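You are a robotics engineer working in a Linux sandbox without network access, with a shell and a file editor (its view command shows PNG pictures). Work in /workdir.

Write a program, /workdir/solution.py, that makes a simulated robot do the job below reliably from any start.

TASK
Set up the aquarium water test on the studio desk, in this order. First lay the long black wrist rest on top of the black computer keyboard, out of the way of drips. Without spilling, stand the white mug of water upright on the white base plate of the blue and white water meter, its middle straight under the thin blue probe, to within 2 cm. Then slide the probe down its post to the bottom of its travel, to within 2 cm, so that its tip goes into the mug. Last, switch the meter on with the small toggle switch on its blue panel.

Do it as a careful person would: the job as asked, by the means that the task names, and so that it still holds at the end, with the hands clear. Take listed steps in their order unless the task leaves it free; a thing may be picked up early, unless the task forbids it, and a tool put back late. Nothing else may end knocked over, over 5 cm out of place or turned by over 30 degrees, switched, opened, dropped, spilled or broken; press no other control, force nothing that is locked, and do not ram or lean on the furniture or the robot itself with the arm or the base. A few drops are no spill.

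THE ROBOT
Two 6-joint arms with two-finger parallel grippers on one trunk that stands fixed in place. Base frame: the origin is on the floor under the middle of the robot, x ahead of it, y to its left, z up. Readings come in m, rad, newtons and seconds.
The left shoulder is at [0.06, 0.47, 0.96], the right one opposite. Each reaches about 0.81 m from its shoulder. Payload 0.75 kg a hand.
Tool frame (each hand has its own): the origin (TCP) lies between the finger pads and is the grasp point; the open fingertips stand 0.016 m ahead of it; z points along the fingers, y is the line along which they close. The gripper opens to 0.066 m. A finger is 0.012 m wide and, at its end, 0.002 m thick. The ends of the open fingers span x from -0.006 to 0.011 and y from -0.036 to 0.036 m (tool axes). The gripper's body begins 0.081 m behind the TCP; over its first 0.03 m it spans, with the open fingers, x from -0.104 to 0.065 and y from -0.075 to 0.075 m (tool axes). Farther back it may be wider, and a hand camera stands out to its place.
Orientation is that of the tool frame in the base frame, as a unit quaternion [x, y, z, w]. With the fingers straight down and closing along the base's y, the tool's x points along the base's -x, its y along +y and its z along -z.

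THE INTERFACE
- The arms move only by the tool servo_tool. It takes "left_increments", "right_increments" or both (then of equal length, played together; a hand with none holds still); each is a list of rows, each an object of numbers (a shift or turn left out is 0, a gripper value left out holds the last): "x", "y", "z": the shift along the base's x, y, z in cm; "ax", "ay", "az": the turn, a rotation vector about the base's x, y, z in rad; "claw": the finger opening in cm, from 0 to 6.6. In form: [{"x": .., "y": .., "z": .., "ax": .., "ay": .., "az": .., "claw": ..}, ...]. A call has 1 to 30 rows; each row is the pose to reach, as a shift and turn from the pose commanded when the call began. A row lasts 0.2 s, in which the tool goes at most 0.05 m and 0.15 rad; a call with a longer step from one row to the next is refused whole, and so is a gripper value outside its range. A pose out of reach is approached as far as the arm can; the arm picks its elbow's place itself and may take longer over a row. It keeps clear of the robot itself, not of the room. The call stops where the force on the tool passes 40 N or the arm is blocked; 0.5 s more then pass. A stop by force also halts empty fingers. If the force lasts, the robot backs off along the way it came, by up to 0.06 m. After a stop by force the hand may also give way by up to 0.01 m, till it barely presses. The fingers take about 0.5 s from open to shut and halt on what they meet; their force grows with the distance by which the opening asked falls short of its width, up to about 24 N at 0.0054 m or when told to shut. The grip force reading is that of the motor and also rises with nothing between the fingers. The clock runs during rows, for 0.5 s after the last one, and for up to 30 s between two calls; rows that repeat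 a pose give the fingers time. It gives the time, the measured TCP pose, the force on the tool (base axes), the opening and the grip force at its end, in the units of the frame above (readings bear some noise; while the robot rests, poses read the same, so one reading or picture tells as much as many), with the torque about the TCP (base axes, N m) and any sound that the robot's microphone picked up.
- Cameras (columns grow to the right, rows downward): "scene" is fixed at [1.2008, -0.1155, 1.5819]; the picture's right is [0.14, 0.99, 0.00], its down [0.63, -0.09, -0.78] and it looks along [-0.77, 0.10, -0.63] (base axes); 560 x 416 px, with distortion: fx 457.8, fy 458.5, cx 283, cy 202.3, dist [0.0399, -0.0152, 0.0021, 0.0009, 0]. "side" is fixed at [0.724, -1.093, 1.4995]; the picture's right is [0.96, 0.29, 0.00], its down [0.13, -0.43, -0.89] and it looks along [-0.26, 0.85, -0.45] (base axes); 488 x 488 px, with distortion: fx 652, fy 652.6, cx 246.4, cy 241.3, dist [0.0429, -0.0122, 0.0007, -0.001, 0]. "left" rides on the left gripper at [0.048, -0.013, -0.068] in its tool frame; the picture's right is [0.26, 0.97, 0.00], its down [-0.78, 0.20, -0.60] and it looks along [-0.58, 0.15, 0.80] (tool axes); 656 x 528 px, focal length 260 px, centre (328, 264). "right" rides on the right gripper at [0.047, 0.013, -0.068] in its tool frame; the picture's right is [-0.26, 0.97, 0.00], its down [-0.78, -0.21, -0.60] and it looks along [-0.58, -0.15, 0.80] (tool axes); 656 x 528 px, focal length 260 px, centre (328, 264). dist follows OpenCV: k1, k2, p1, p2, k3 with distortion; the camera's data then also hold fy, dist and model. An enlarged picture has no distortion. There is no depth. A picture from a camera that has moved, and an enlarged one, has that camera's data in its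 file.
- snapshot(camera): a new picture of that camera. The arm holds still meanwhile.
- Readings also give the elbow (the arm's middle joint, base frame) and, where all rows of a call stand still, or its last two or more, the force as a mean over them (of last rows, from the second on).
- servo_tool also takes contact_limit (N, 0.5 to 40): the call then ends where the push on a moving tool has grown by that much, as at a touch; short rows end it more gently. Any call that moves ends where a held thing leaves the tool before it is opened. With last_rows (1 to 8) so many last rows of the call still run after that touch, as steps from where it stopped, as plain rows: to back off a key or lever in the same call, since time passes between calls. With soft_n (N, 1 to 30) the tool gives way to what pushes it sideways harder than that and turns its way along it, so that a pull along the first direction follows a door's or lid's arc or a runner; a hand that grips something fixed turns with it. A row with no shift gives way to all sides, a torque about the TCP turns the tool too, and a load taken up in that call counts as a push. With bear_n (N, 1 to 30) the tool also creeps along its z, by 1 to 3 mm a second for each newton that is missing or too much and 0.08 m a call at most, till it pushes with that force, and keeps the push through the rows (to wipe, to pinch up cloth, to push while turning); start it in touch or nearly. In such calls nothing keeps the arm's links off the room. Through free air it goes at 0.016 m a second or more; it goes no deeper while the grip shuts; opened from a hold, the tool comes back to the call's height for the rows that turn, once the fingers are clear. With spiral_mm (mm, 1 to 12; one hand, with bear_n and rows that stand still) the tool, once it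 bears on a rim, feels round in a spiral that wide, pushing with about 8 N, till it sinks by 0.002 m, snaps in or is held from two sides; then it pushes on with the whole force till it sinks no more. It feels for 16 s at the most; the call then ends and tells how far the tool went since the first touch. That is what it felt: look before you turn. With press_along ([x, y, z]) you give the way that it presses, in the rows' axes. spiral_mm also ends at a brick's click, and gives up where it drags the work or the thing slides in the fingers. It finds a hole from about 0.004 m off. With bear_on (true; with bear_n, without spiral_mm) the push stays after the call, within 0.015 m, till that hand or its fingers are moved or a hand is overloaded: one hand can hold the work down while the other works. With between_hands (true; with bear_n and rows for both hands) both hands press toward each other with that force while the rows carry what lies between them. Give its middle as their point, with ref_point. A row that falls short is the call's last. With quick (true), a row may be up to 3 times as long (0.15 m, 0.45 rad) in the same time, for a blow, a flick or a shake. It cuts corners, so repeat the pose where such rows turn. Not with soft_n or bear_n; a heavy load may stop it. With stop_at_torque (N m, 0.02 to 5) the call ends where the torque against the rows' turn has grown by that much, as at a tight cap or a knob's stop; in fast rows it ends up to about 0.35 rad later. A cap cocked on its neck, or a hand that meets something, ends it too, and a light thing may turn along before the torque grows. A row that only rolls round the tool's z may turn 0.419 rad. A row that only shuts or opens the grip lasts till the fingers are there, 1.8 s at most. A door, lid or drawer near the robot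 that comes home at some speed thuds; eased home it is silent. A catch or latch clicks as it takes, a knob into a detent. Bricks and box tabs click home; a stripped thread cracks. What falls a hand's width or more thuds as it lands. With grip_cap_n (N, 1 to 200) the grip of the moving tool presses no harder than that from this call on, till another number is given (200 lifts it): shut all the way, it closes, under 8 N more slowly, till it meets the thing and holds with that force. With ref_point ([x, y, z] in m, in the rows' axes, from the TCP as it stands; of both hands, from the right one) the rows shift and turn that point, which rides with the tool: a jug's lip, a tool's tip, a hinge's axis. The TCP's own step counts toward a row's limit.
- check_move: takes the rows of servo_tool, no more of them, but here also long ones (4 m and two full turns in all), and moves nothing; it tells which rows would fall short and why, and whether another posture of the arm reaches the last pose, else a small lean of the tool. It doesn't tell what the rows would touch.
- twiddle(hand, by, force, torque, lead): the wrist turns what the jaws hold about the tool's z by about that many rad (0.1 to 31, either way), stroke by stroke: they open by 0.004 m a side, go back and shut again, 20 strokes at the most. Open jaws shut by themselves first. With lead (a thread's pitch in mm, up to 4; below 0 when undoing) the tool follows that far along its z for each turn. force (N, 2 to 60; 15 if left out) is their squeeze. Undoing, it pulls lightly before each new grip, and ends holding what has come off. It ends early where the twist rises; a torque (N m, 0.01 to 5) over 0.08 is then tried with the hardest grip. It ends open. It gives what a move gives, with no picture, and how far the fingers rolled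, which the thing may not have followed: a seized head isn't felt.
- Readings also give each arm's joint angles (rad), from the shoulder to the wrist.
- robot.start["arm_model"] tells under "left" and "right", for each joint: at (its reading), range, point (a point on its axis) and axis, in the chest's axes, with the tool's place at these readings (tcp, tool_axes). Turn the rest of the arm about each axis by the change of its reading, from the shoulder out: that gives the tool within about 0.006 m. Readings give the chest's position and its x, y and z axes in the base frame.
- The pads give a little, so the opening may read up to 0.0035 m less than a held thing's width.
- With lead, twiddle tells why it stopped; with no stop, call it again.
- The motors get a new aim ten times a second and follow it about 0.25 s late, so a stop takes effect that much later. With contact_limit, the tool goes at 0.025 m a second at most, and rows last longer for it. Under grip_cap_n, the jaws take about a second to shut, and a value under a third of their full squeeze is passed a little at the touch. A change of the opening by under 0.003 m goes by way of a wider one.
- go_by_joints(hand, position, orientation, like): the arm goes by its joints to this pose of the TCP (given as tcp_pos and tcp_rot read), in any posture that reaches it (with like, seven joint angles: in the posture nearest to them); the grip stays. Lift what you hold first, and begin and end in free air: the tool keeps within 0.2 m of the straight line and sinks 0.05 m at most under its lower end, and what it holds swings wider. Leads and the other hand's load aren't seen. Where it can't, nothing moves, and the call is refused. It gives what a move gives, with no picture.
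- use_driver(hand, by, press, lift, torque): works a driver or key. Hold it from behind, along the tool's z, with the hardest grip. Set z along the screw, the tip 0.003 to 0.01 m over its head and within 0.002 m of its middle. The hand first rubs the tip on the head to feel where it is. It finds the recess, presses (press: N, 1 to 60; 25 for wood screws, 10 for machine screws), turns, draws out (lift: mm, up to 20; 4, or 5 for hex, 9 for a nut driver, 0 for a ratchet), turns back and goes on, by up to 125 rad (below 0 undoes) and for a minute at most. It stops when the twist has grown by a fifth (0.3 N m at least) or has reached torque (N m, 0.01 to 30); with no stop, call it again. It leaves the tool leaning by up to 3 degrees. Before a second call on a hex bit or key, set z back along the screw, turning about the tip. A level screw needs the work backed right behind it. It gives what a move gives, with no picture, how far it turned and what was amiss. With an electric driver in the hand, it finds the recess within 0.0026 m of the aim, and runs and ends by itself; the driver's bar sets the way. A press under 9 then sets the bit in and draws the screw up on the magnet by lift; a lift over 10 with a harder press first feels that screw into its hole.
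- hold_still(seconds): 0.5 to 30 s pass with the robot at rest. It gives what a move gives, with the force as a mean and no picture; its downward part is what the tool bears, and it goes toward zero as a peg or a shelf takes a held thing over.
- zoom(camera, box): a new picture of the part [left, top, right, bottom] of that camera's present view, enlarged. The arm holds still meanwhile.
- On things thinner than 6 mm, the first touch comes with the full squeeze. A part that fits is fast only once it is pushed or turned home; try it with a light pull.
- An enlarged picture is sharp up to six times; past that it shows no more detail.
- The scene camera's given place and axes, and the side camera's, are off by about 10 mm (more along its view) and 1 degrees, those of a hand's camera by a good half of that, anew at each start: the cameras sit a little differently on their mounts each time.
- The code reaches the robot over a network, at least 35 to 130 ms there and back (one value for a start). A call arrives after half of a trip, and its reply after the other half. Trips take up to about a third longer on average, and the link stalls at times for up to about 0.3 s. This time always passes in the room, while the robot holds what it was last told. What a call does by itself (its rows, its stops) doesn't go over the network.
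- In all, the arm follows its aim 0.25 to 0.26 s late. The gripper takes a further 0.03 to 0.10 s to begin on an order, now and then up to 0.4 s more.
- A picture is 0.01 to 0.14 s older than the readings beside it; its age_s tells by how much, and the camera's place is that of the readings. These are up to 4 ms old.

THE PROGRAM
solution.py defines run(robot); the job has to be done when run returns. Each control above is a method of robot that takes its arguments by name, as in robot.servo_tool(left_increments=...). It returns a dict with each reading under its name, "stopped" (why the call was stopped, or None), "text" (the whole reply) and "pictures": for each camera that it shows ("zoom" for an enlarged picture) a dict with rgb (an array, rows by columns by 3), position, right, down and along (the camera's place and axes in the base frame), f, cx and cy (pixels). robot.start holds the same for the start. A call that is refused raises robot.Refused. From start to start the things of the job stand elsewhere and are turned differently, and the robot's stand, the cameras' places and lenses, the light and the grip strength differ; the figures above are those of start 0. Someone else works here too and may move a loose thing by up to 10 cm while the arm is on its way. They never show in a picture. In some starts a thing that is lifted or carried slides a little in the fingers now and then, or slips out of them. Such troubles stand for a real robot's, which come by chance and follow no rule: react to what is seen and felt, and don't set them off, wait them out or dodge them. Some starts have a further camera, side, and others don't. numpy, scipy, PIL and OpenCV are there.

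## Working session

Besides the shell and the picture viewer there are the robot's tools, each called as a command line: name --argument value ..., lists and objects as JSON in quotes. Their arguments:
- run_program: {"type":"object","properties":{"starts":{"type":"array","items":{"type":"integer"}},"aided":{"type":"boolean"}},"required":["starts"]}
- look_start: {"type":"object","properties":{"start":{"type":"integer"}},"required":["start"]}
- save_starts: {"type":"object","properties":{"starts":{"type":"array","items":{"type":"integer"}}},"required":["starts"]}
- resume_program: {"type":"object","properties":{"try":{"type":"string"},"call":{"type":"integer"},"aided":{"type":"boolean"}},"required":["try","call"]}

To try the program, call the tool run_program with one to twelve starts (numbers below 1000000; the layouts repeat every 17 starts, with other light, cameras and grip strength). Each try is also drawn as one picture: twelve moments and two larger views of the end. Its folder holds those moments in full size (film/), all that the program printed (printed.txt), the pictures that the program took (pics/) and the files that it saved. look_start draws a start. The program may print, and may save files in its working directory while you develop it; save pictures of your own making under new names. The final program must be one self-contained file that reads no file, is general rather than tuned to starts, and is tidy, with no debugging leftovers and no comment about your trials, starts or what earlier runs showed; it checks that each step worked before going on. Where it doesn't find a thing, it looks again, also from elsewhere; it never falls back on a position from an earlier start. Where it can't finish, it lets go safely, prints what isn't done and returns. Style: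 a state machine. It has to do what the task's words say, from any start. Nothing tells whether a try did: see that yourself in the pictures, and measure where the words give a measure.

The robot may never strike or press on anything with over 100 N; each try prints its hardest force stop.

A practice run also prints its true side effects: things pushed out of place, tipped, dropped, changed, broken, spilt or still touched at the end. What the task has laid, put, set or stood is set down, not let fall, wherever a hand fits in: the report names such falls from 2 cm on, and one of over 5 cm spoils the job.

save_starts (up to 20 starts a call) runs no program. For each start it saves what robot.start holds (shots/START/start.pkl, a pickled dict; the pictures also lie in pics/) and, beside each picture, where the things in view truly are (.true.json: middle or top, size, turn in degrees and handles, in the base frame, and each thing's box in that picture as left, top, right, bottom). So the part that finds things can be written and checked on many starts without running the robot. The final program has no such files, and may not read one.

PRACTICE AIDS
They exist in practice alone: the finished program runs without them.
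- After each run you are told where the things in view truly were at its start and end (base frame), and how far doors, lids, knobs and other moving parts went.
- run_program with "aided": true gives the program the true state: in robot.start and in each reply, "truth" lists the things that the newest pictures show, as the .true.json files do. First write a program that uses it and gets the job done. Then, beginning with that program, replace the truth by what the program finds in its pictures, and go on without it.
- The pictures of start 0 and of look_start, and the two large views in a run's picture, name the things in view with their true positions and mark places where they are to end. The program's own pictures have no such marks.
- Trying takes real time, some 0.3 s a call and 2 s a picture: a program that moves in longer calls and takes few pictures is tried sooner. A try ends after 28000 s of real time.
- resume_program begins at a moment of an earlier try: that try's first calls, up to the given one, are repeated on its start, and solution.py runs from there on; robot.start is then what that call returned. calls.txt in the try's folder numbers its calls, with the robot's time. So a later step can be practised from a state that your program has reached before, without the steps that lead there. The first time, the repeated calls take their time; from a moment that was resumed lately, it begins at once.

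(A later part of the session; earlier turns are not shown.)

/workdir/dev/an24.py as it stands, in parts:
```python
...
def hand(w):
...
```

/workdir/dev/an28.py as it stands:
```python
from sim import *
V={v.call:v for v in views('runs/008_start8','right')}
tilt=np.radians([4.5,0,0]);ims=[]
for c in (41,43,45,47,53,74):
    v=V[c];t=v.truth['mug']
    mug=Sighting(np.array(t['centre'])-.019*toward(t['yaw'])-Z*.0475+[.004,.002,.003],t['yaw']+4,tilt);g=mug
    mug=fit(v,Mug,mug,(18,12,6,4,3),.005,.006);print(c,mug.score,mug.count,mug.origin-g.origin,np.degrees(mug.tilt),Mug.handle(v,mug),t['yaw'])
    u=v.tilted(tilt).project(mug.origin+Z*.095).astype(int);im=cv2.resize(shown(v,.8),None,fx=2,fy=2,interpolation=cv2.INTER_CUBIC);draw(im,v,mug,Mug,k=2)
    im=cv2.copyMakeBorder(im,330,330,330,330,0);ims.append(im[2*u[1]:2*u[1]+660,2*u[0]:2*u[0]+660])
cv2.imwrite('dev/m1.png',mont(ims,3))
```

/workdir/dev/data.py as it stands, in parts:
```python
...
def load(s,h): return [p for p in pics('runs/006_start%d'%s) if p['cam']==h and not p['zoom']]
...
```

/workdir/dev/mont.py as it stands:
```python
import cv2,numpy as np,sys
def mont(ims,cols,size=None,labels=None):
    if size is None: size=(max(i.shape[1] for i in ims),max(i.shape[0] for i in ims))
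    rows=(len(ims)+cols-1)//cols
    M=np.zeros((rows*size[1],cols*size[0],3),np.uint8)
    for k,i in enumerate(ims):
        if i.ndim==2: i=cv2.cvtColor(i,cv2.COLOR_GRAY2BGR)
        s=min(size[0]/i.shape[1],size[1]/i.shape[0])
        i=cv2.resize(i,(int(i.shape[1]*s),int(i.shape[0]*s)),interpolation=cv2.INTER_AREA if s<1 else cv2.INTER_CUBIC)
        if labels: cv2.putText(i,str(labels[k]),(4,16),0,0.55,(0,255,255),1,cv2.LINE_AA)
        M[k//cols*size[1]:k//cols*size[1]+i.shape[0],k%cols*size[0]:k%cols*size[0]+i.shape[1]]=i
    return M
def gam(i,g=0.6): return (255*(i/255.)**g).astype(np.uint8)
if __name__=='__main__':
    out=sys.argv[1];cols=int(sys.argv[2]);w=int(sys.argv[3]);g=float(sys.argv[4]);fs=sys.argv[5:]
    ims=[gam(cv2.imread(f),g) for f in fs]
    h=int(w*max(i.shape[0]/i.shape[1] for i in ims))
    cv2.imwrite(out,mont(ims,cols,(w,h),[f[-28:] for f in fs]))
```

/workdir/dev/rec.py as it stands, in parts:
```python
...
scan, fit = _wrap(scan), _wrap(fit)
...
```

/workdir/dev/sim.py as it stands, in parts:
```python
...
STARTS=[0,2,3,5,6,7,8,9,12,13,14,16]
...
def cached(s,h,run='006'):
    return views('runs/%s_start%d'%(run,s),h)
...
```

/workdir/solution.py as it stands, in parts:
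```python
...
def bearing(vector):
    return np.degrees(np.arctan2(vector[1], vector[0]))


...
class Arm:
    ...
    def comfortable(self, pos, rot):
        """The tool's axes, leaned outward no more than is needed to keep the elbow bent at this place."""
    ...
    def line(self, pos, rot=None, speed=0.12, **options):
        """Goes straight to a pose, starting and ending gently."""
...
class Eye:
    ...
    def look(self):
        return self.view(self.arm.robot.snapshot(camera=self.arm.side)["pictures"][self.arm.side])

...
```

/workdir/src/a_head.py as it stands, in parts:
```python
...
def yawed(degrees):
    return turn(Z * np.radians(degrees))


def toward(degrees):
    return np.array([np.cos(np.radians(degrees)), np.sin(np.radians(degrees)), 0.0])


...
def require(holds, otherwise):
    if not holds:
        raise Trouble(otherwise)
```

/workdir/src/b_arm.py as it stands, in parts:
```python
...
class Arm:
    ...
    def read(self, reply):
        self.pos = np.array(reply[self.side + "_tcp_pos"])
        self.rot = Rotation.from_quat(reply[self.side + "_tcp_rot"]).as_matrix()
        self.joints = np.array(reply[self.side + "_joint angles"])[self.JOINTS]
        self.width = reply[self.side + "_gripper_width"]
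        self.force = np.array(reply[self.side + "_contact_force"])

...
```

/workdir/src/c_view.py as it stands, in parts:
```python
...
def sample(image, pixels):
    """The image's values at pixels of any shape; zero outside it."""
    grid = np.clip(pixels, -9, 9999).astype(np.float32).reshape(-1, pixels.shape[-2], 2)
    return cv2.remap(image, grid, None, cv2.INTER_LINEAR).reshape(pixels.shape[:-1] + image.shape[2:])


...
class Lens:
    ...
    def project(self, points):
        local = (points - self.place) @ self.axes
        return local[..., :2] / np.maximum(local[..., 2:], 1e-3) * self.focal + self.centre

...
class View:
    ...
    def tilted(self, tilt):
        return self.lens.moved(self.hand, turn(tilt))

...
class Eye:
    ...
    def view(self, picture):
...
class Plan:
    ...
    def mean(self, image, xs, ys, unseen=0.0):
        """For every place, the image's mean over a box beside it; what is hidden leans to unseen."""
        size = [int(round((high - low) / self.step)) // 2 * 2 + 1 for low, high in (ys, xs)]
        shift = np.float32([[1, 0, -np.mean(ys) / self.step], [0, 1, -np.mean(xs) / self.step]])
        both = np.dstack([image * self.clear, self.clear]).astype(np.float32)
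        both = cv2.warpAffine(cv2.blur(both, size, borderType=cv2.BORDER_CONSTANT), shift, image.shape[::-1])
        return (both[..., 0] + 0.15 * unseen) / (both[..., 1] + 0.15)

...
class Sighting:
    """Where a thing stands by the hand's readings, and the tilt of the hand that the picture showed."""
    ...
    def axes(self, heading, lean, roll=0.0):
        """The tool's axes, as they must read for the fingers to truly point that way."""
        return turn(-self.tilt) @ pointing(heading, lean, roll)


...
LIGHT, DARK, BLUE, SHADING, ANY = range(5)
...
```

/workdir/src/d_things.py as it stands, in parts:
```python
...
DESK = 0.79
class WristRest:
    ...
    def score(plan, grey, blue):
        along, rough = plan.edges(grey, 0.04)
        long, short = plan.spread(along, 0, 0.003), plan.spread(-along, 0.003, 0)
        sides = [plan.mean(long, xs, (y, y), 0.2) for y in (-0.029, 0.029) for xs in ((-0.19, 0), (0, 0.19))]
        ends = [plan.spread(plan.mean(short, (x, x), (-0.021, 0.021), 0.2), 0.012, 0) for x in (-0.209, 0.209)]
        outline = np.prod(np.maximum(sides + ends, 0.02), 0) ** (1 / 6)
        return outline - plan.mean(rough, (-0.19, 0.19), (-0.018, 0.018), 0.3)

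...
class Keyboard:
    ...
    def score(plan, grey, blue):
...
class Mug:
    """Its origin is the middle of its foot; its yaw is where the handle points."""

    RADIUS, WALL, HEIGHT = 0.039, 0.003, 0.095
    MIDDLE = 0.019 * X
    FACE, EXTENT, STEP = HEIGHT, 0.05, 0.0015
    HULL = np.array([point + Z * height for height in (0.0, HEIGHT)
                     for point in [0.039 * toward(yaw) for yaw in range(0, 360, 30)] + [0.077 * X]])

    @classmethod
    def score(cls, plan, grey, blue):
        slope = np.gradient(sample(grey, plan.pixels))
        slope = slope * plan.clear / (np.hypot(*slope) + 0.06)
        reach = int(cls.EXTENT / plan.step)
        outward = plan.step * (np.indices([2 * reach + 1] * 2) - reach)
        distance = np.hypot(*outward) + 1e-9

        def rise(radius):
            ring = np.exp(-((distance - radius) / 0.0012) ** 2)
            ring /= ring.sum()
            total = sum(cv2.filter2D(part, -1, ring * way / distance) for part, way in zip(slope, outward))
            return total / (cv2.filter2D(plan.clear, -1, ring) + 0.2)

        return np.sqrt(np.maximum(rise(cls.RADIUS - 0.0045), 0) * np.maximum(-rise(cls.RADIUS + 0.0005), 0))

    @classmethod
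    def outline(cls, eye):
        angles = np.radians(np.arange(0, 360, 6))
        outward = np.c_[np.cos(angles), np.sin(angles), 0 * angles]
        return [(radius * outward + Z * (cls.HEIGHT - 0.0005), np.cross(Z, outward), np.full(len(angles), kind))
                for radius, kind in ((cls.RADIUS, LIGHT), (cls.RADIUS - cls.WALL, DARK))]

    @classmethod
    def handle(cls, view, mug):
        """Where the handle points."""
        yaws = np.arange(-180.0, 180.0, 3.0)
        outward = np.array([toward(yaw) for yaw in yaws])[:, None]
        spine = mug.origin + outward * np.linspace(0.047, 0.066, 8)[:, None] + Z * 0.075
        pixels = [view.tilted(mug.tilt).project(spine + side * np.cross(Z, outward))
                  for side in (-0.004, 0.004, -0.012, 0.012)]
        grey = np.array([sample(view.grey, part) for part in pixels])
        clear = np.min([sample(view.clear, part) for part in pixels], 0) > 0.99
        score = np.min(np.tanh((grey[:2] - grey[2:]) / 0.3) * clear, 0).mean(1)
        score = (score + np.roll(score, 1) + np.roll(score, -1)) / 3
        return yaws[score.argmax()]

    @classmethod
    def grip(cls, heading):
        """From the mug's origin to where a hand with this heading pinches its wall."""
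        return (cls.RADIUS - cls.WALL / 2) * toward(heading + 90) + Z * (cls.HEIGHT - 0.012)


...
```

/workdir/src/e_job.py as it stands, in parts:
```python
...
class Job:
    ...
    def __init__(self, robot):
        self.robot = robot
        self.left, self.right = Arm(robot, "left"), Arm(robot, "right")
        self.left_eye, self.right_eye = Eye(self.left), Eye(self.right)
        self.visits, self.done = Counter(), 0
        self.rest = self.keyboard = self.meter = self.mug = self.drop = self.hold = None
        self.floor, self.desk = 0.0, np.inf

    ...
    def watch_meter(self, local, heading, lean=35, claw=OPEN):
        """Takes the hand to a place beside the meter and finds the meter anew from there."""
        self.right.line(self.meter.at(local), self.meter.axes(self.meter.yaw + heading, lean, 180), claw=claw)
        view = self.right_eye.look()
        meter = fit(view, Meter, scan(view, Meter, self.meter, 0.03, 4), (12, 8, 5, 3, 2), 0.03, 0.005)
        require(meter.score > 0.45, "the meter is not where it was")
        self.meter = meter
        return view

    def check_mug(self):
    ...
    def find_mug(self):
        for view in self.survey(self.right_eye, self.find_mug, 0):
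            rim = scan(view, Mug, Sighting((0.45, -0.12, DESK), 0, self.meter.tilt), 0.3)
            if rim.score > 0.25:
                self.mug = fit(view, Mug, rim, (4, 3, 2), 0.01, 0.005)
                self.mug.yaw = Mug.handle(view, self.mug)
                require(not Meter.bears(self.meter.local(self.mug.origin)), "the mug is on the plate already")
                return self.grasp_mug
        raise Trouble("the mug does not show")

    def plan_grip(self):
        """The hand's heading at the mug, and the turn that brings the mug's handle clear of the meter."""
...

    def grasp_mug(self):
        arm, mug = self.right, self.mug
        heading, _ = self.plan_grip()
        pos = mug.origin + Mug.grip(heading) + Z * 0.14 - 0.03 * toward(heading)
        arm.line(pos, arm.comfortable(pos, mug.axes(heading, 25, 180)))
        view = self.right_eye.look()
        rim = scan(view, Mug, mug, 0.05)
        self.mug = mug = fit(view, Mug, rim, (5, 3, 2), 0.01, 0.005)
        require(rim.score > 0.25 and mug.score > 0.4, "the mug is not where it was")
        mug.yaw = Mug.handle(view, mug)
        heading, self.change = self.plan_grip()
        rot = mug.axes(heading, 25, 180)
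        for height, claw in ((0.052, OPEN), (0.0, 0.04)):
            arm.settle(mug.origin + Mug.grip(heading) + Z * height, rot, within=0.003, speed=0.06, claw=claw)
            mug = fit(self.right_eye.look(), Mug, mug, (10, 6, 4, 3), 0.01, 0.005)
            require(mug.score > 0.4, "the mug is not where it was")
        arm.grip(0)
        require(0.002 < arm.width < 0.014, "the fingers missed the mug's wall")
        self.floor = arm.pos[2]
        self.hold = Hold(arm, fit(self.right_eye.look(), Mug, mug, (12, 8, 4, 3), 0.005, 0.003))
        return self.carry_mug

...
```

View /workdir/dev/m1.png

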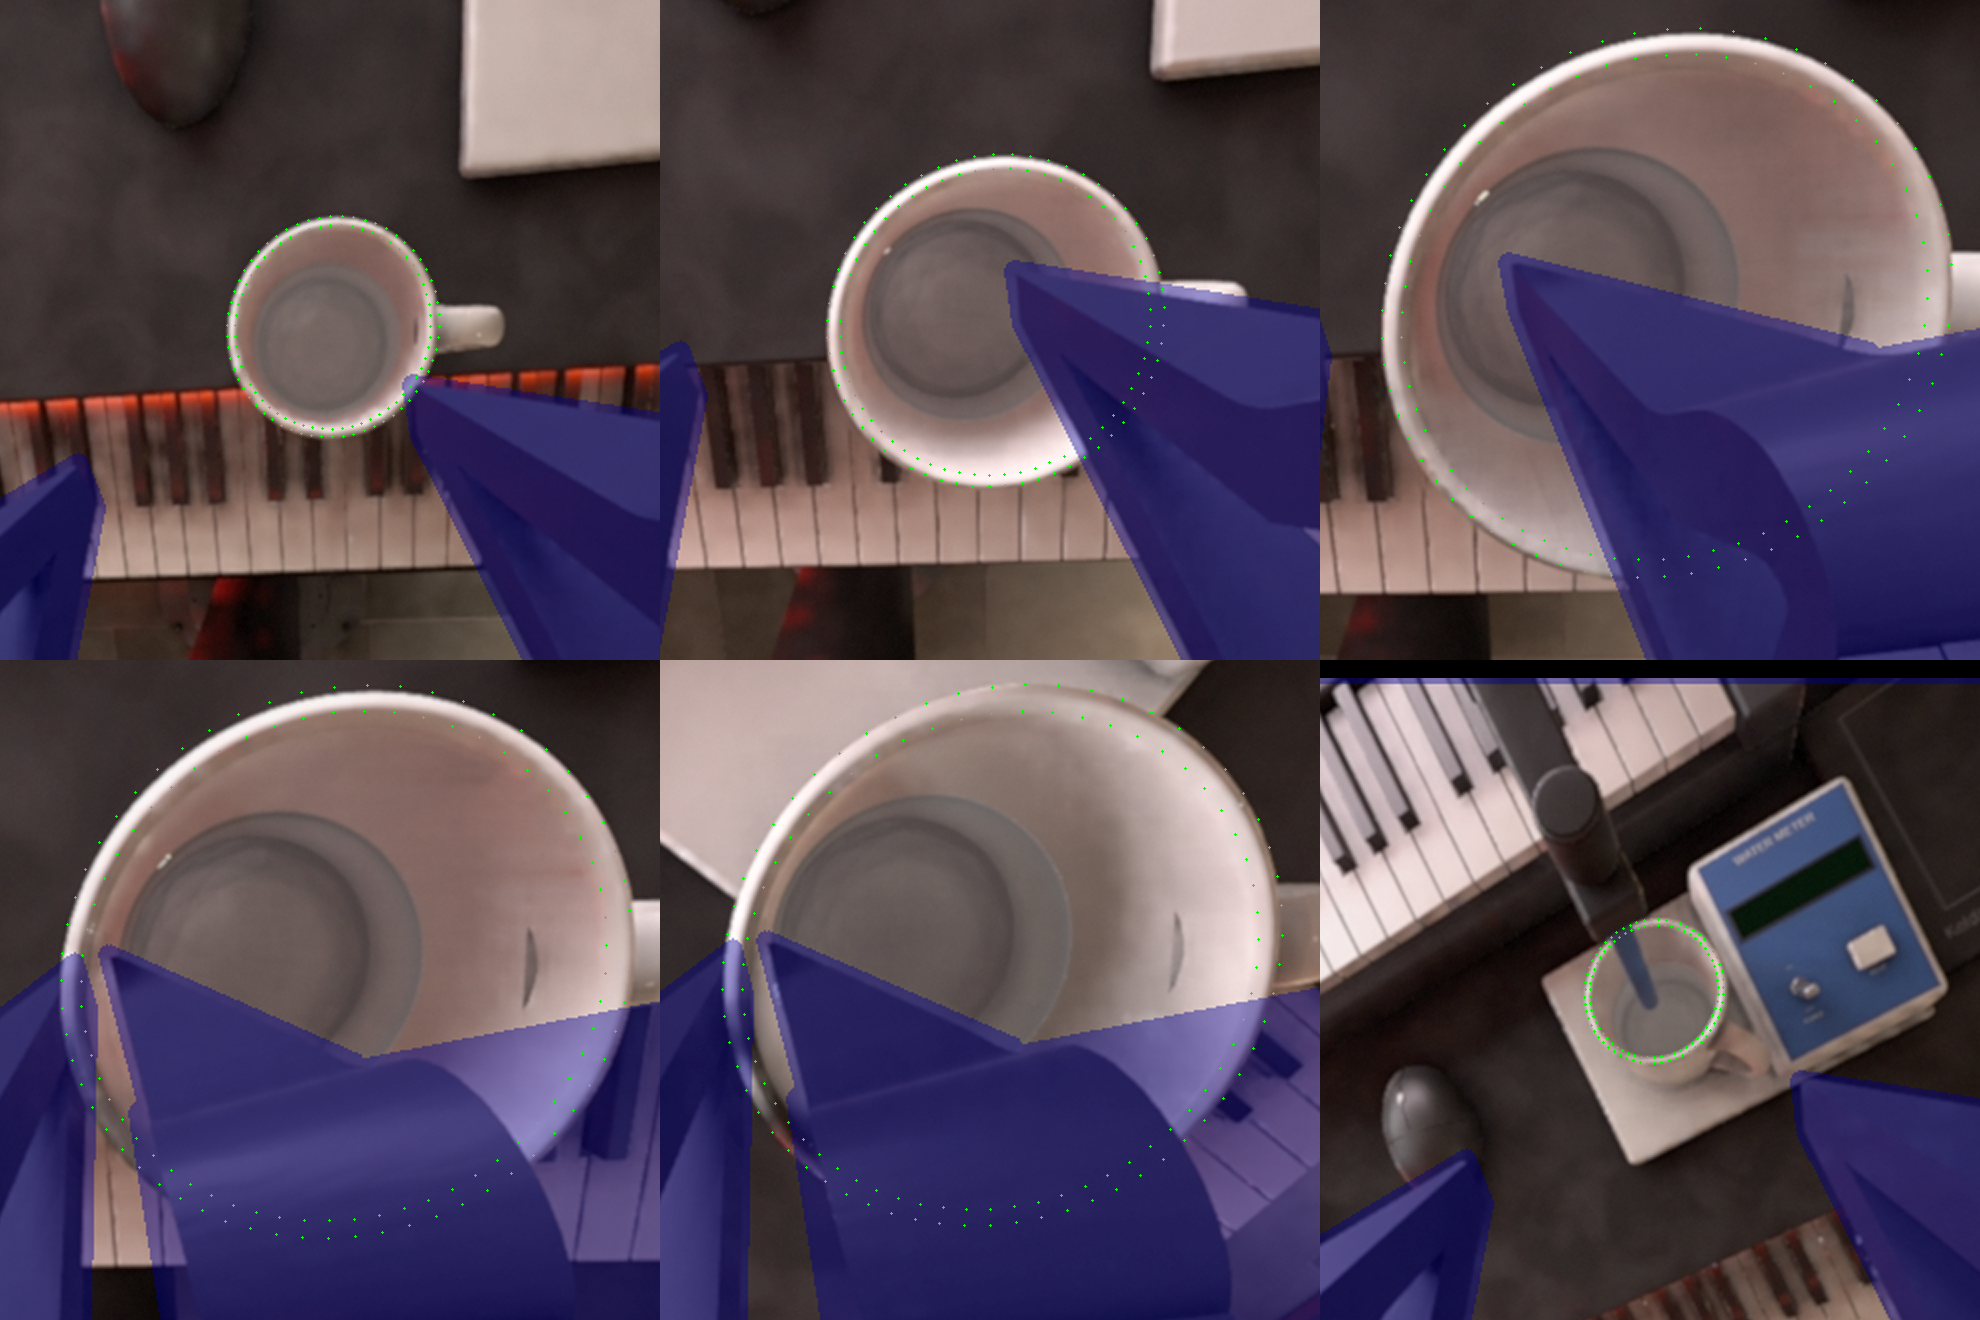

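```bash
cd /workdir; python3 - <<'E'
p='src/d_things.py';s=open(p).read()
s=s.replace('''        return [(radius * outward + Z * (cls.HEIGHT - 0.0005), np.cross(Z, outward), np.full(len(angles), kind))
                for radius, kind in ((cls.RADIUS, LIGHT), (cls.RADIUS - cls.WALL, DARK))]
''','''        rims = [(radius * outward + Z * (cls.HEIGHT - 0.0005), np.cross(Z, outward), np.full(len(angles), kind))
                for radius, kind in ((cls.RADIUS, LIGHT), (cls.RADIUS - cls.WALL, DARK))]
        return rims if eye[2] > 0.25 else rims[:1]
''')
s=s.replace('''        """Where the handle points."""''','''        """Where the handle points; as was thought before, if it does not show."""''').replace('''        return yaws[score.argmax()]
''','''        cls.last = score.max()
        return yaws[score.argmax()] if score.max() > 0.25 else mug.yaw
''')
open(p,'w').write(s)
E
python3 dev/an28.py; cat > dev/an29.py <<'E'
from sim import *
for s in STARTS:
    o='%2d'%s
    for v in cached(s,'right')[1:]:
        if 'mug' not in v.truth: continue
        t=v.truth['mug'];g=Sighting(np.array(t['centre'])-.019*toward(t['yaw'])-Z*.0475,999)
        r=scan(v,Mug,g,.05);m=fit(v,Mug,r,(5,3,2),.01,.005)
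        if r.score<.2: o+=' |  --';continue
        y=Mug.handle(v,m);o+=' | h%.2f %.2f %.2f %4.0f %.2f'%(v.hand[2]-DESK,r.score,m.score,y,Mug.last)
    print(o)
E
python3 dev/an29.py
```

```text
41 0.6814159292035398 77 [0.0053 0.0007 0.0077] [4.4749 0.0719 0.    ] -84.0 -90.0
43 0.8333333333333334 40 [ 0.0042 -0.0013  0.0012] [4.6003 0.2152 0.    ] -85.82003846169977 -90.0
45 0.75 33 [ 0.0031 -0.001  -0.0006] [4.7995 0.2781 0.    ] -86.25655993152783 -90.0
47 0.8333333333333334 25 [ 0.0022 -0.0011 -0.0004] [4.5527 0.1081 0.    ] -84.07599002374997 -88.0
53 0.7333333333333333 22 [-0.     -0.0034  0.0016] [4.4332 0.1691 0.    ] -132.0184362802188 -136.0
74 0.85 102 [0.0008 0.0007 0.0041] [ 4.5997 -0.0051  0.    ] -141.0 -145.0
 0 | h0.36 0.65 0.96   12 0.36 | h0.20 0.59 0.71  999 0.21 | h0.14 0.54 0.98 -174 0.32 | h0.20 0.54 0.77  999 0.21 | h0.22 0.59 0.82  -90 0.89 | h0.33 0.49 0.81  -90 0.86 |  -- |  --
 2 | h0.36 0.66 0.81  -90 0.99 | h0.20 0.63 0.84  171 0.87 | h0.14 0.58 0.93  168 0.61 | h0.21 0.46 0.93  999 0.22 | h0.21 0.64 0.73  -87 0.91 | h0.34 0.60 0.82  -87 0.89 |  -- |  --
 3 |  -- | h0.20 0.62 0.87 -180 0.85 | h0.13 0.58 0.91  174 0.41 | h0.20 0.48 0.92  999 0.15 | h0.22 0.57 0.81  -87 0.55 | h0.34 0.48 0.79 -177 0.62 |  -- |  --
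 5 | h0.36 0.54 0.90  -87 0.93 | h0.20 0.62 0.72  168 0.69 | h0.13 0.56 0.84  999 0.09 | h0.21 0.56 0.80  999 0.20 | h0.21 0.50 0.87  -84 0.69 | h0.34 0.50 0.89  -84 0.71 |  -- |  --
 6 | h0.36 0.52 0.89  -93 0.98 | h0.20 0.62 0.63  159 0.61 | h0.13 0.53 0.98  153 0.29 | h0.21 0.56 0.69  156 0.49 | h0.21 0.61 0.74  -90 0.85 | h0.34 0.45 0.91  -90 0.88 |  -- |  --
 7 | h0.36 0.55 0.91  -87 0.98 | h0.20 0.47 0.81  168 0.54 | h0.13 0.45 0.93  999 0.07 | h0.21 0.46 0.77  -84 0.54 | h0.21 0.54 0.78  -81 0.57 | h0.34 0.58 0.89  -81 0.58 | h0.33 0.38 0.89 1001 0.01 |  --
 8 | h0.36 0.59 0.68  -84 0.89 | h0.20 0.34 0.74 -171 0.70 | h0.14 0.37 0.89  998 0.22 | h0.20 0.51 0.79  -84 0.92 | h0.21 0.58 0.66  -84 0.78 | h0.33 0.43 0.62  -81 0.71 | h0.33 0.37 0.78  999 0.07 |  --
 9 | h0.36 0.63 0.78  -93 0.92 | h0.20 0.57 0.83 -171 0.88 | h0.13 0.47 0.93  999 0.24 | h0.21 0.48 0.90  -96 0.45 | h0.21 0.59 0.87  999 0.06 | h0.34 0.52 0.88  -90 0.93 |  -- |  --
12 | h0.36 0.60 0.77  -90 0.78 | h0.20 0.52 0.71  168 0.74 | h0.13 0.49 0.96  162 0.42 | h0.21 0.44 0.79  -87 0.58 | h0.21 0.52 0.79  -90 0.81 | h0.33 0.60 0.75  -90 0.86 | h0.33 0.29 1.00  999 0.12 |  --
13 | h0.36 0.56 0.84  -87 0.87 | h0.20 0.59 0.86  168 0.63 | h0.14 0.51 0.95  168 0.66 | h0.21 0.47 0.91  995 0.25 | h0.21 0.64 0.75  -87 0.88 | h0.33 0.60 0.83  -87 0.88 |  -- |  --
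14 | h0.36 0.59 0.93  -93 0.94 | h0.20 0.49 0.71 -162 0.74 | h0.13 0.48 1.00 -168 0.28 | h0.21 0.46 0.82  999 0.10 | h0.21 0.58 0.72  999 0.14 | h0.34 0.63 0.82  -87 0.86 | h0.33 0.38 0.79  999 0.10 |  --
16 |  -- | h0.20 0.51 0.80  147 0.29 | h0.13 0.48 0.81  999 0.13 | h0.20 0.54 0.90  -87 0.85 | h0.22 0.58 0.72  -87 0.45 | h0.34 0.43 0.74  -87 0.59 |  -- |  --
```

```bash
cd /workdir; cat > dev/an29.py <<'E'
from sim import *
def curve(view,mug,flanks,zs=0.075,r=(0.047,0.066)):
    yaws=np.arange(-180.0,180.0,3.0)
    outward=np.array([toward(yaw) for yaw in yaws])[:,None]
    spine=mug.origin+outward*np.linspace(*r,8)[:,None]+Z*zs
    sides=np.array([0.003]+flanks)[:,None]*[-1,1]
    pixels=view.tilted(mug.tilt).project(spine+sides[...,None,None,None]*np.cross(Z,outward))
    grey,clear=sample(view.grey,pixels),sample(view.clear,pixels).min((0,1))>.99
    score=(np.tanh((grey[0].min(0)-grey[1:].max((0,1)))/0.5)*clear).mean(1)
    return yaws,(score+np.roll(score,1)+np.roll(score,-1))/3
for s in STARTS:
    V=cached(s,'right')[1:];V=[V[i] for i in(0,4,5)];o='%2d'%s
    for fl,r in(([.012],(.047,.066)),([.012,.016,.02],(.047,.066)),([.012,.016,.02,.024],(.052,.07))):
      for v in V:
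        t=v.truth['mug'];g=Sighting(np.array(t['centre'])-.019*toward(t['yaw'])-Z*.0475,999)
        q=scan(v,Mug,g,.05);m=fit(v,Mug,q,(5,3,2),.01,.005)
        if q.score<.2: o+='  ---------- ';continue
        y,c=curve(v,m,fl,r=r);near=np.abs(y+90)<25;o+=' %4.0f %2.0f/%3.0f '%(y[near][c[near].argmax()],c[near].max()*99,c[~near].max()*99)
      o+='|'
    print(o)
E
python3 dev/an29.py
```

```text
 0  -90  3/ 14   -90 92/ 36   -90 63/ 27 |  -90  3/ 13   -90 91/ 18   -90 43/  0 |  -90  9/  0   -90 89/ 34   -90 60/  0 |
 2  -90 93/ 33   -87 73/ 30   -87 62/ 39 |  -90 93/ 33   -87 73/ 12   -87 61/ 37 |  -90 90/ 23   -87 58/ 11   -87 65/ 12 |
 3  ----------   -87 34/  4   -87 27/ 51 |  ----------   -87  7/ -1   -90 -7/ 29 |  ----------   -87 20/ -1   -87 -1/  0 |
 5  -87 73/ 22   -84 48/  3   -84 36/  3 |  -87 72/ 20   -84 48/  2   -84 36/  0 |  -87 60/  1   -84 54/  7   -84 41/  0 |
 6  -93 86/ 46   -90 57/ 41   -90 56/ 30 |  -93 86/ 45   -90 56/ 22   -90 56/ 28 |  -93 77/ 30   -90 64/ -2   -90 61/ 10 |
 7  -87 82/ 41   -81 26/  8   -87 20/ 12 |  -87 81/ 38   -81 14/  1   -81 17/  6 |  -87 80/ 23   -81 12/  3   -81 23/ -0 |
 8  -84 65/ 52   -84 30/  4   -84 31/ 28 |  -84 65/ 50   -84 30/  4   -84 31/  9 |  -84 56/ 39   -84 37/ -2   -81 34/  1 |
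 9  -93 71/  8  -114  0/  0   -90 69/  3 |  -93 70/  7  -114  0/  0   -90 68/ -1 |  -93 56/  8  -114  0/  0   -90 62/ -0 |
12  -90 58/ 52   -90 75/  6   -90 59/ 44 |  -90 58/ 50   -90 58/  0   -90 59/ 43 |  -90 52/ 40   -90 57/  1   -90 64/ 27 |
13  -87 57/ 58   -87 77/ 42   -87 58/ 33 |  -87 57/ 47   -87 77/ 35   -87 58/ 33 |  -87 52/ 38   -87 65/ 16   -87 57/ 20 |
14  -93 70/  4  -114  0/  7   -87 62/ 42 |  -93 70/ -0  -114  0/  0   -87 61/ 36 |  -93 63/ 10  -114  0/  0   -87 54/  1 |
16  ----------   -87 47/  2   -87 50/ 17 |  ----------   -87  7/  2   -87 14/  5 |  ----------   -87 -25/  2   -87 -21/  0 |
```

```bash
cd /workdir; cat > dev/an29.py <<'E'
from sim import *
def curve(view,mug,mode):
    yaws=np.arange(-180.0,180.0,3.0)
    radii=np.linspace(.05,.068,6)
    def seen(along,across):
        local=np.array([(x,y,.075) for x in along for y in across])
        pixels=view.tilted(mug.tilt).project(mug.origin+np.array([local@yawed(yaw).T for yaw in yaws]))
        return sample(view.grey,pixels),sample(view.clear,pixels).min(1)>.99
    bar,c=seen(radii,(-.003,0,.003));bar=np.percentile(bar,25,axis=1)
    parts=[seen(radii,(-.012,-.016)),seen(radii,(.012,.016)),seen((.083,.087,.091),(-.004,0,.004))]
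    d=np.array([np.clip((bar-np.percentile(g,75,axis=1))/.6,0,1) for g,_ in parts])
    if mode==0: score=d.min(0)*c*np.all([k for _,k in parts],0)
    if mode==1: score=(d+.1).prod(0)**(1/3)*c*np.all([k for _,k in parts],0)-.1
    if mode==2: score=np.where([k for _,k in parts],d,.4).min(0)*c
    return yaws,(score+np.roll(score,1)+np.roll(score,-1))/3
for s in STARTS:
    V=cached(s,'right')[1:];V=[V[i] for i in(0,1,3,4,5)];o='%2d'%s
    for mode in(0,2):
      for v in V:
        t=v.truth['mug'];g=Sighting(np.array(t['centre'])-.019*toward(t['yaw'])-Z*.0475,999)
        q=scan(v,Mug,g,.05);m=fit(v,Mug,q,(5,3,2),.01,.005)
        if q.score<.2: o+='  ---------- ';continue
        y,c=curve(v,m,mode);near=np.abs(y+90)<25;o+=' %4.0f %2.0f/%3.0f '%(y[near][c[near].argmax()],c[near].max()*99,c[~near].max()*99)
      o+='|'
    print(o)
E
python3 dev/an29.py
```

```text
 0  -96 15/  0  -114  0/  2  -114  0/  4   -90 99/  6   -90 49/  0 |  -96 15/  2  -114  0/  7  -114  0/  4   -90 99/  6   -90 49/ 20 |
 2  -90 99/  5  -114  0/  0  -114  0/  0  -114  0/  1   -87 69/  0 |  -90 99/  5  -114  0/  0   -72 25/  9   -87 40/  1   -87 69/  7 |
 3  ----------  -114  0/ 19  -114  0/ 26   -87 36/  0   -90 26/  5 |  ----------  -114  0/ 19  -114  0/ 26   -87 36/  0   -90 26/  5 |
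 5  -87 85/  0  -114  0/  5  -114  0/  0   -84 78/  0   -84 46/  0 |  -87 85/  0   -66  6/ 10   -87 17/ 10   -84 78/  0   -84 46/  0 |
 6  -93 99/  7  -114  0/ 30  -114  0/  1   -90 74/  4   -90 66/  0 |  -93 99/  7  -114  0/ 30  -114  0/  1   -90 74/  4   -90 66/  0 |
 7  -87 90/  0  -114  0/  0  -114  0/  5  -114  0/  2   -84 43/  1 |  -87 90/  0   -66  3/  4   -84 40/  5   -78 40/  2   -84 43/  1 |
 8  -84 84/  4  -114  0/  1   -84 90/  1   -84 41/  2   -81 42/  0 |  -84 84/  4   -84 40/  1   -84 90/  1   -84 41/  2   -81 42/  2 |
 9  -93 78/  0  -114  0/ 14  -114  0/  1  -114  0/  0   -90 88/  1 |  -93 78/  0   -72 23/ 14   -96 40/  1  -114  0/  0   -90 88/  1 |
12  -90 10/  0  -114  0/  0  -114  0/  0   -90 47/  0   -87 73/  0 |  -90 37/  0   -75 11/  0   -90 40/  0   -90 60/  0   -87 73/  0 |
13  -87 80/ 16  -114  0/  1  -114  0/  0  -114  0/  1   -87 62/  2 |  -87 80/ 16  -114  0/  1   -87 40/  0   -87 40/  1   -87 62/  6 |
14 -114  0/  8  -114  0/  8  -114  0/  1  -114  0/  0   -87 76/  3 |  -93 34/  8  -114  0/  8   -75 18/  1   -66  3/ 22   -87 76/  3 |
16  ----------  -114  0/  0   -87 61/  0   -87 29/ 21   -87 36/  6 |  ----------  -114  0/  0   -87 74/  0   -87 29/ 21   -87 36/ 19 |
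```

```bash
cd /workdir; python3 - <<'E'
p='src/d_things.py';s=open(p).read()
a=s.index('    @classmethod\n    def handle(');b=s.index('    @classmethod\n    def grip(')
s=s[:a]+'''    @classmethod
    def handle(cls, sightings):
        """Where the handle points: a light bar, dark on both sides and beyond its end, in pairs of view and mug."""
        yaws, length = np.arange(-180.0, 180.0, 3.0), np.linspace(0.05, 0.068, 6)
        patches = [(length, (-0.003, 0, 0.003)), (length, (-0.012, -0.016)), (length, (0.012, 0.016)),
                   ((0.083, 0.087, 0.091), (-0.004, 0, 0.004))]
        score = np.zeros(len(yaws))
        for view, mug in sightings:
            greys, shows = [], []
            for patch, share in zip(patches, (25, 75, 75, 75)):
                local = np.array(list(itertools.product(*patch, [0.075])))
                pixels = view.tilted(mug.tilt).project(mug.origin + np.array([local @ yawed(yaw).T for yaw in yaws]))
                greys.append(np.percentile(sample(view.grey, pixels), share, axis=1))
                shows.append(sample(view.clear, pixels).min(1) > 0.99)
            score += shows[0] * np.where(shows[1:], np.clip((greys[0] - greys[1:]) / 0.6, 0, 1), 0.4).min(0)
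        return yaws[(score + np.roll(score, 1) + np.roll(score, -1)).argmax()]

'''+s[b:]
open(p,'w').write(s)
p='src/e_job.py';s=open(p).read()
s=s.replace('''                self.mug.yaw = Mug.handle(view, self.mug)
''','''                self.overview = view
''')
s=s.replace("self.drop = self.hold = None","self.overview = self.drop = self.hold = None")
a=s.index('    def grasp_mug(');b=s.index('        heading, self.change = self.plan_grip()')
s=s[:a]+'''    def grasp_mug(self):
        arm, mug = self.right, self.mug
        heading = min(15, bearing(mug.origin - arm.points[0]) - 10)
        pos = mug.origin + 0.03 * toward(heading + 90) - 0.05 * toward(heading) + Z * 0.23
        arm.line(pos, arm.comfortable(pos, mug.axes(heading, 33, 180)))
        view = self.right_eye.look()
        rim = scan(view, Mug, mug, 0.05)
        mug = fit(view, Mug, rim, (5, 3, 2), 0.01, 0.005)
        require(rim.score > 0.25 and mug.score > 0.4, "the mug is not where it was")
        mug.yaw = Mug.handle([(self.overview, self.mug), (view, mug)])
        self.mug = mug
'''+s[b:]
s=s.replace('''        meter = fit(view, Meter, scan(view, Meter, self.meter, 0.03, 4), (12, 8, 5, 3, 2), 0.03, 0.005)
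''','''        meter = max((fit(view, Meter, guess, (12, 8, 5, 3, 2), 0.03, 0.005)
                     for guess in (self.meter, scan(view, Meter, self.meter, 0.03, 4))), key=lambda seen: seen.count)
''')
s=s.replace('''            require(meter.score > 0.45, "the meter is not where it was")
            self.meter = meter

''','''            require(meter.score > 0.3, "the meter is not where it was")
            self.meter = meter

''')
open(p,'w').write(s)
E
cat > dev/tr.py <<'E'
"""prints the trace of a run: states, scans and fits, with errors against the truth if aided"""
import sys,pickle,numpy as np
NAMES={'WristRest':'wrist rest','Keyboard':'computer keyboard','Mug':'mug','Meter':'water meter sample stand'}
def origin(thing,t):
    if thing=='Meter': return np.array(t['top'])
    c=np.array(t['centre'])
    if thing=='Mug': y=np.radians(t['yaw']);return c-[.019*np.cos(y),.019*np.sin(y),.0475]
    return c-[0,0,.008 if thing=='WristRest' else .011]
for run in sys.argv[1:]:
    L=pickle.load(open(run+'/log.pkl','rb'));T={t['name']:t for t in L[0][2].get('truth',[])};o='';print('==',run,'t=',[r['t'] for n,k,r in L if 't' in r][-1])
    for e in pickle.load(open(run+'/trace.pkl','rb')):
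        if e[0]=='call':
            c=e[1]
            for t in L[c][2].get('truth',[]): T[t['name']]=t
            if L[c][0]=='snapshot': o+=' #%d'%c
        elif e[0]=='state': o+='\n'+e[1]+':'
        else:
            r=e[4];o+=' %s%s %.2f'%(e[0][0],e[1][:2],r['score'])
            if e[0]=='fit': o+='/%d'%r['count']
            if NAMES[e[1]] in T and (e[0]=='fit' or e[1]=='Keyboard'): o+='(%d,%d,%d)'%tuple(np.round(1e3*(r['origin']-origin(e[1],T[NAMES[e[1]]]))))
    print(o[1:])
E
cat src/*.py dev/rec.py > solution.py; python3 -c "import solution"
```

```text
(no output)
```

run_program --starts '[8]' --aided true

```text
start 8: the program ran to its end; ended at 197 s after 124 calls; force stops 0; side effects: none; picture: runs/009_start8/film.png
truly, at the start (base frame, m): wrist rest middle [0.515, 0.33, 0.798], turned -89.0 degrees; computer keyboard middle [0.625, 0.322, 0.801], turned -89.0 degrees; mug middle [0.427, -0.126, 0.837], turned -90.0 degrees; water meter sample stand top [0.57, -0.246, 0.802], turned -90.0 degrees; water meter probe middle [0.598, -0.246, 1.03], slid to 0.0011 (shut 0.0, open 0.103); water meter power switch middle [0.55, -0.336, 0.854], turned to -0.0 degrees (shut 0.0, open 50.0); stage piano a sharp one key middle [0.377, 0.462, 0.736], turned to -0.0 degrees (shut 0.0, open 3.0); stage piano g sharp one key middle [0.377, 0.488, 0.736], turned to -0.0 degrees (shut 0.0, open 3.0); stage piano a one key middle [0.339, 0.476, 0.728], turned to -0.0 degrees (shut 0.0, open 3.0); stage piano f sharp one key middle [0.377, 0.515, 0.736], turned to -0.0 degrees (shut 0.0, open 3.0); stage piano b one key middle [0.34, 0.451, 0.728], turned to -0.0 degrees (shut 0.0, open 3.0); stage piano c sharp two key middle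 [0.377, 0.42, 0.736], turned to -0.0 degrees (shut 0.0, open 3.0); stage piano g one key middle [0.339, 0.501, 0.728], turned to -0.0 degrees (shut 0.0, open 3.0); stage piano c two key middle [0.341, 0.432, 0.728], turned to -0.0 degrees (shut 0.0, open 3.0); stage piano f one key middle [0.34, 0.526, 0.728], turned to -0.0 degrees (shut 0.0, open 3.0); stage piano d sharp two key middle [0.377, 0.392, 0.736], turned to -0.0 degrees (shut 0.0, open 3.0)
truly, at the end (base frame, m): wrist rest middle [0.62, 0.322, 0.815], turned -91.0 degrees; computer keyboard middle [0.625, 0.322, 0.801], turned -89.0 degrees; mug middle [0.565, -0.256, 0.849], turned -133.0 degrees; water meter sample stand top [0.569, -0.247, 0.802], turned -90.0 degrees; water meter probe middle [0.597, -0.247, 0.928], slid to 0.103 (shut 0.0, open 0.103); water meter power switch middle [0.56, -0.337, 0.854], turned to 50.0 degrees (shut 0.0, open 50.0); stage piano f sharp five key middle [0.377, -0.146, 0.736], turned to -0.0 degrees (shut 0.0, open 3.0); stage piano g sharp five key middle [0.377, -0.172, 0.736], turned to -0.0 degrees (shut 0.0, open 3.0); stage piano g five key middle [0.339, -0.16, 0.728], turned to -0.0 degrees (shut 0.0, open 3.0); stage piano f five key middle [0.34, -0.135, 0.728], turned to -0.0 degrees (shut 0.0, open 3.0); stage piano d sharp five key middle [0.377, -0.104, 0.736], turned to -0.0 degrees (shut 0.0, open 3.0); stage piano e five key middle [0.341, -0.116, 0.728], turned to -0.0 degrees (shut 0.0, open 3.0); stage piano a sharp five key middle [0.377, -0.199, 0.736], turned to -0.0 degrees (shut 0.0, open 3.0); stage piano a five key middle [0.339, -0.185, 0.728], turned to -0.0 degrees (shut 0.0, open 3.0); stage piano d five key middle [0.342, -0.09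, 0.728], turned to -0.0 degrees (shut 0.0, open 3.0); stage piano c sharp five key middle [0.377, -0.076, 0.736], turned to -0.0 degrees (shut 0.0, open 3.0)
truly, parts that move: water meter probe slides from 0 (shut) to 103 (open) mm: 1.1 at the start, 1.1 to 103 on the way, 103 at the end; water meter power switch turns from 0 (shut) to 50 (open) degrees: -0 at the start, -0 to 50 on the way, 50 at the end; stage piano a sharp one key turns from 0 (shut) to 3 (open) degrees: -0 at the start, -0 to -0 on the way, -0 at the end; stage piano g sharp one key turns from 0 (shut) to 3 (open) degrees: -0 at the start, -0 to -0 on the way, -0 at the end; stage piano a one key turns from 0 (shut) to 3 (open) degrees: -0 at the start, -0 to -0 on the way, -0 at the end; stage piano f sharp one key turns from 0 (shut) to 3 (open) degrees: -0 at the start, -0 to -0 on the way, -0 at the end; stage piano b one key turns from 0 (shut) to 3 (open) degrees: -0 at the start, -0 to -0 on the way, -0 at the end; stage piano c sharp two key turns from 0 (shut) to 3 (open) degrees: -0 at the start, -0 to -0 on the way, -0 at the end
grasp_mug: the mug is not where it was
grasp_mug: the mug is not where it was
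   [117] None heard: click
The job is done.
```

```bash
cd /workdir; python3 dev/tr.py runs/009_start8
```

```text
== runs/009_start8 t= 197.1
find_rest: #2 sWr 0.38
find_keyboard: #4 sWr 0.46 sKe 0.25(-14,6,0) #6 sWr 0.25 sKe 0.22(-5,3,0)
grasp_rest: #8 sWr 0.26 fWr 1.00/82(1,-2,1) #11 fWr 1.00/82(0,-1,0) #15 fWr 1.00/80(0,2,-1) #18 fWr 0.96/72(0,4,-1)
lay_rest: #22 sKe 0.17(2,23,0) sKe 0.18(-5,114,0)
check_rest: #27 sWr 0.21 fWr 0.98/101(0,1,0) sKe 0.19(3,-12,0)
find_meter: #31 sMe 0.26 fMe 0.91/175(7,8,6)
check_mug: #33 sMe 0.33 fMe 0.91/158(9,6,8) fMe 0.91/159(9,6,8) sMu 0.15 fMu 0.24/25(159,-205,22)
find_mug: #36 sMu 0.36 fMu 0.82/98(9,4,13)
grasp_mug: #38 sMu 0.60 fMu 0.73/81(10,3,12) #40 fMu 0.79/37(8,2,10) #42 fMu 0.16/7(5,3,10)
recover:
find_meter: #47 sMe 0.34 fMe 0.93/179(-3,2,0)
check_mug: #49 sMe 0.34 fMe 0.96/183(9,3,9) fMe 0.96/183(9,3,9) sMu 0.11 fMu 0.21/25(178,-113,21)
find_mug: #52 sMu 0.57 fMu 0.62/75(7,-3,0)
grasp_mug: #54 sMu 0.40 fMu 0.84/97(11,4,9) #56 fMu 0.81/38(8,2,8) #58 fMu 0.05/2(9,5,8)
recover:
find_meter: #63 sMe 0.24 fMe 0.57/64(33,-6,-10)
check_mug: #65 sMe 0.24 fMe 0.39/66(13,4,1) fMe 0.94/168(7,6,6) sMu 0.13 fMu 0.18/22(170,-209,20)
find_mug: #68 sMu 0.36 fMu 0.75/27(-8,-9,2)
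grasp_mug: #70 sMu 0.47 fMu 0.81/97(9,7,10) #73 fMu 0.91/42(8,3,8) #75 fMu 0.84/37(7,2,3) #77 fMu 0.28/8(1,3,2)
carry_mug: #80 fMu 0.88/28(5,-1,4) fMe 1.00/32(12,12,6) #82 fMu 0.65/20(3,-1,4) fMe 1.00/23(8,4,2)
check_mug: #88 sMe 0.35 fMe 0.86/162(9,1,8) fMe 0.86/162(9,1,8) sMu 0.56 fMu 0.74/89(5,-1,9)
slide_mug:
check_mug: #95 sMe 0.34 fMe 0.87/152(10,5,8) fMe 0.87/153(10,5,8) sMu 0.51 fMu 0.84/101(8,7,9)
check_probe: #97 sMe 0.37 fMe 0.89/165(-7,-1,-1) fMe 0.89/165(-7,-1,-1)
lower_probe: #99 sMe 0.32 fMe 0.90/160(2,2,5) fMe 0.90/160(3,2,5)
check_probe: #107 sMe 0.36 fMe 0.83/153(-4,-1,1) fMe 0.84/154(-4,-1,1)
check_switch: #109 sMe 0.35 fMe 0.84/139(-10,7,1) fMe 0.84/139(-10,7,1)
flip_switch: #111 sMe 0.28 fMe 0.83/96(-9,10,1) fMe 0.34/42(-30,7,1) #113 sMe 0.22 fMe 0.78/64(-10,10,1) fMe 0.28/29(-44,5,1)
check_switch: #120 sMe 0.34 fMe 0.78/129(-9,8,1) fMe 0.77/127(-9,8,1)
finish:
```

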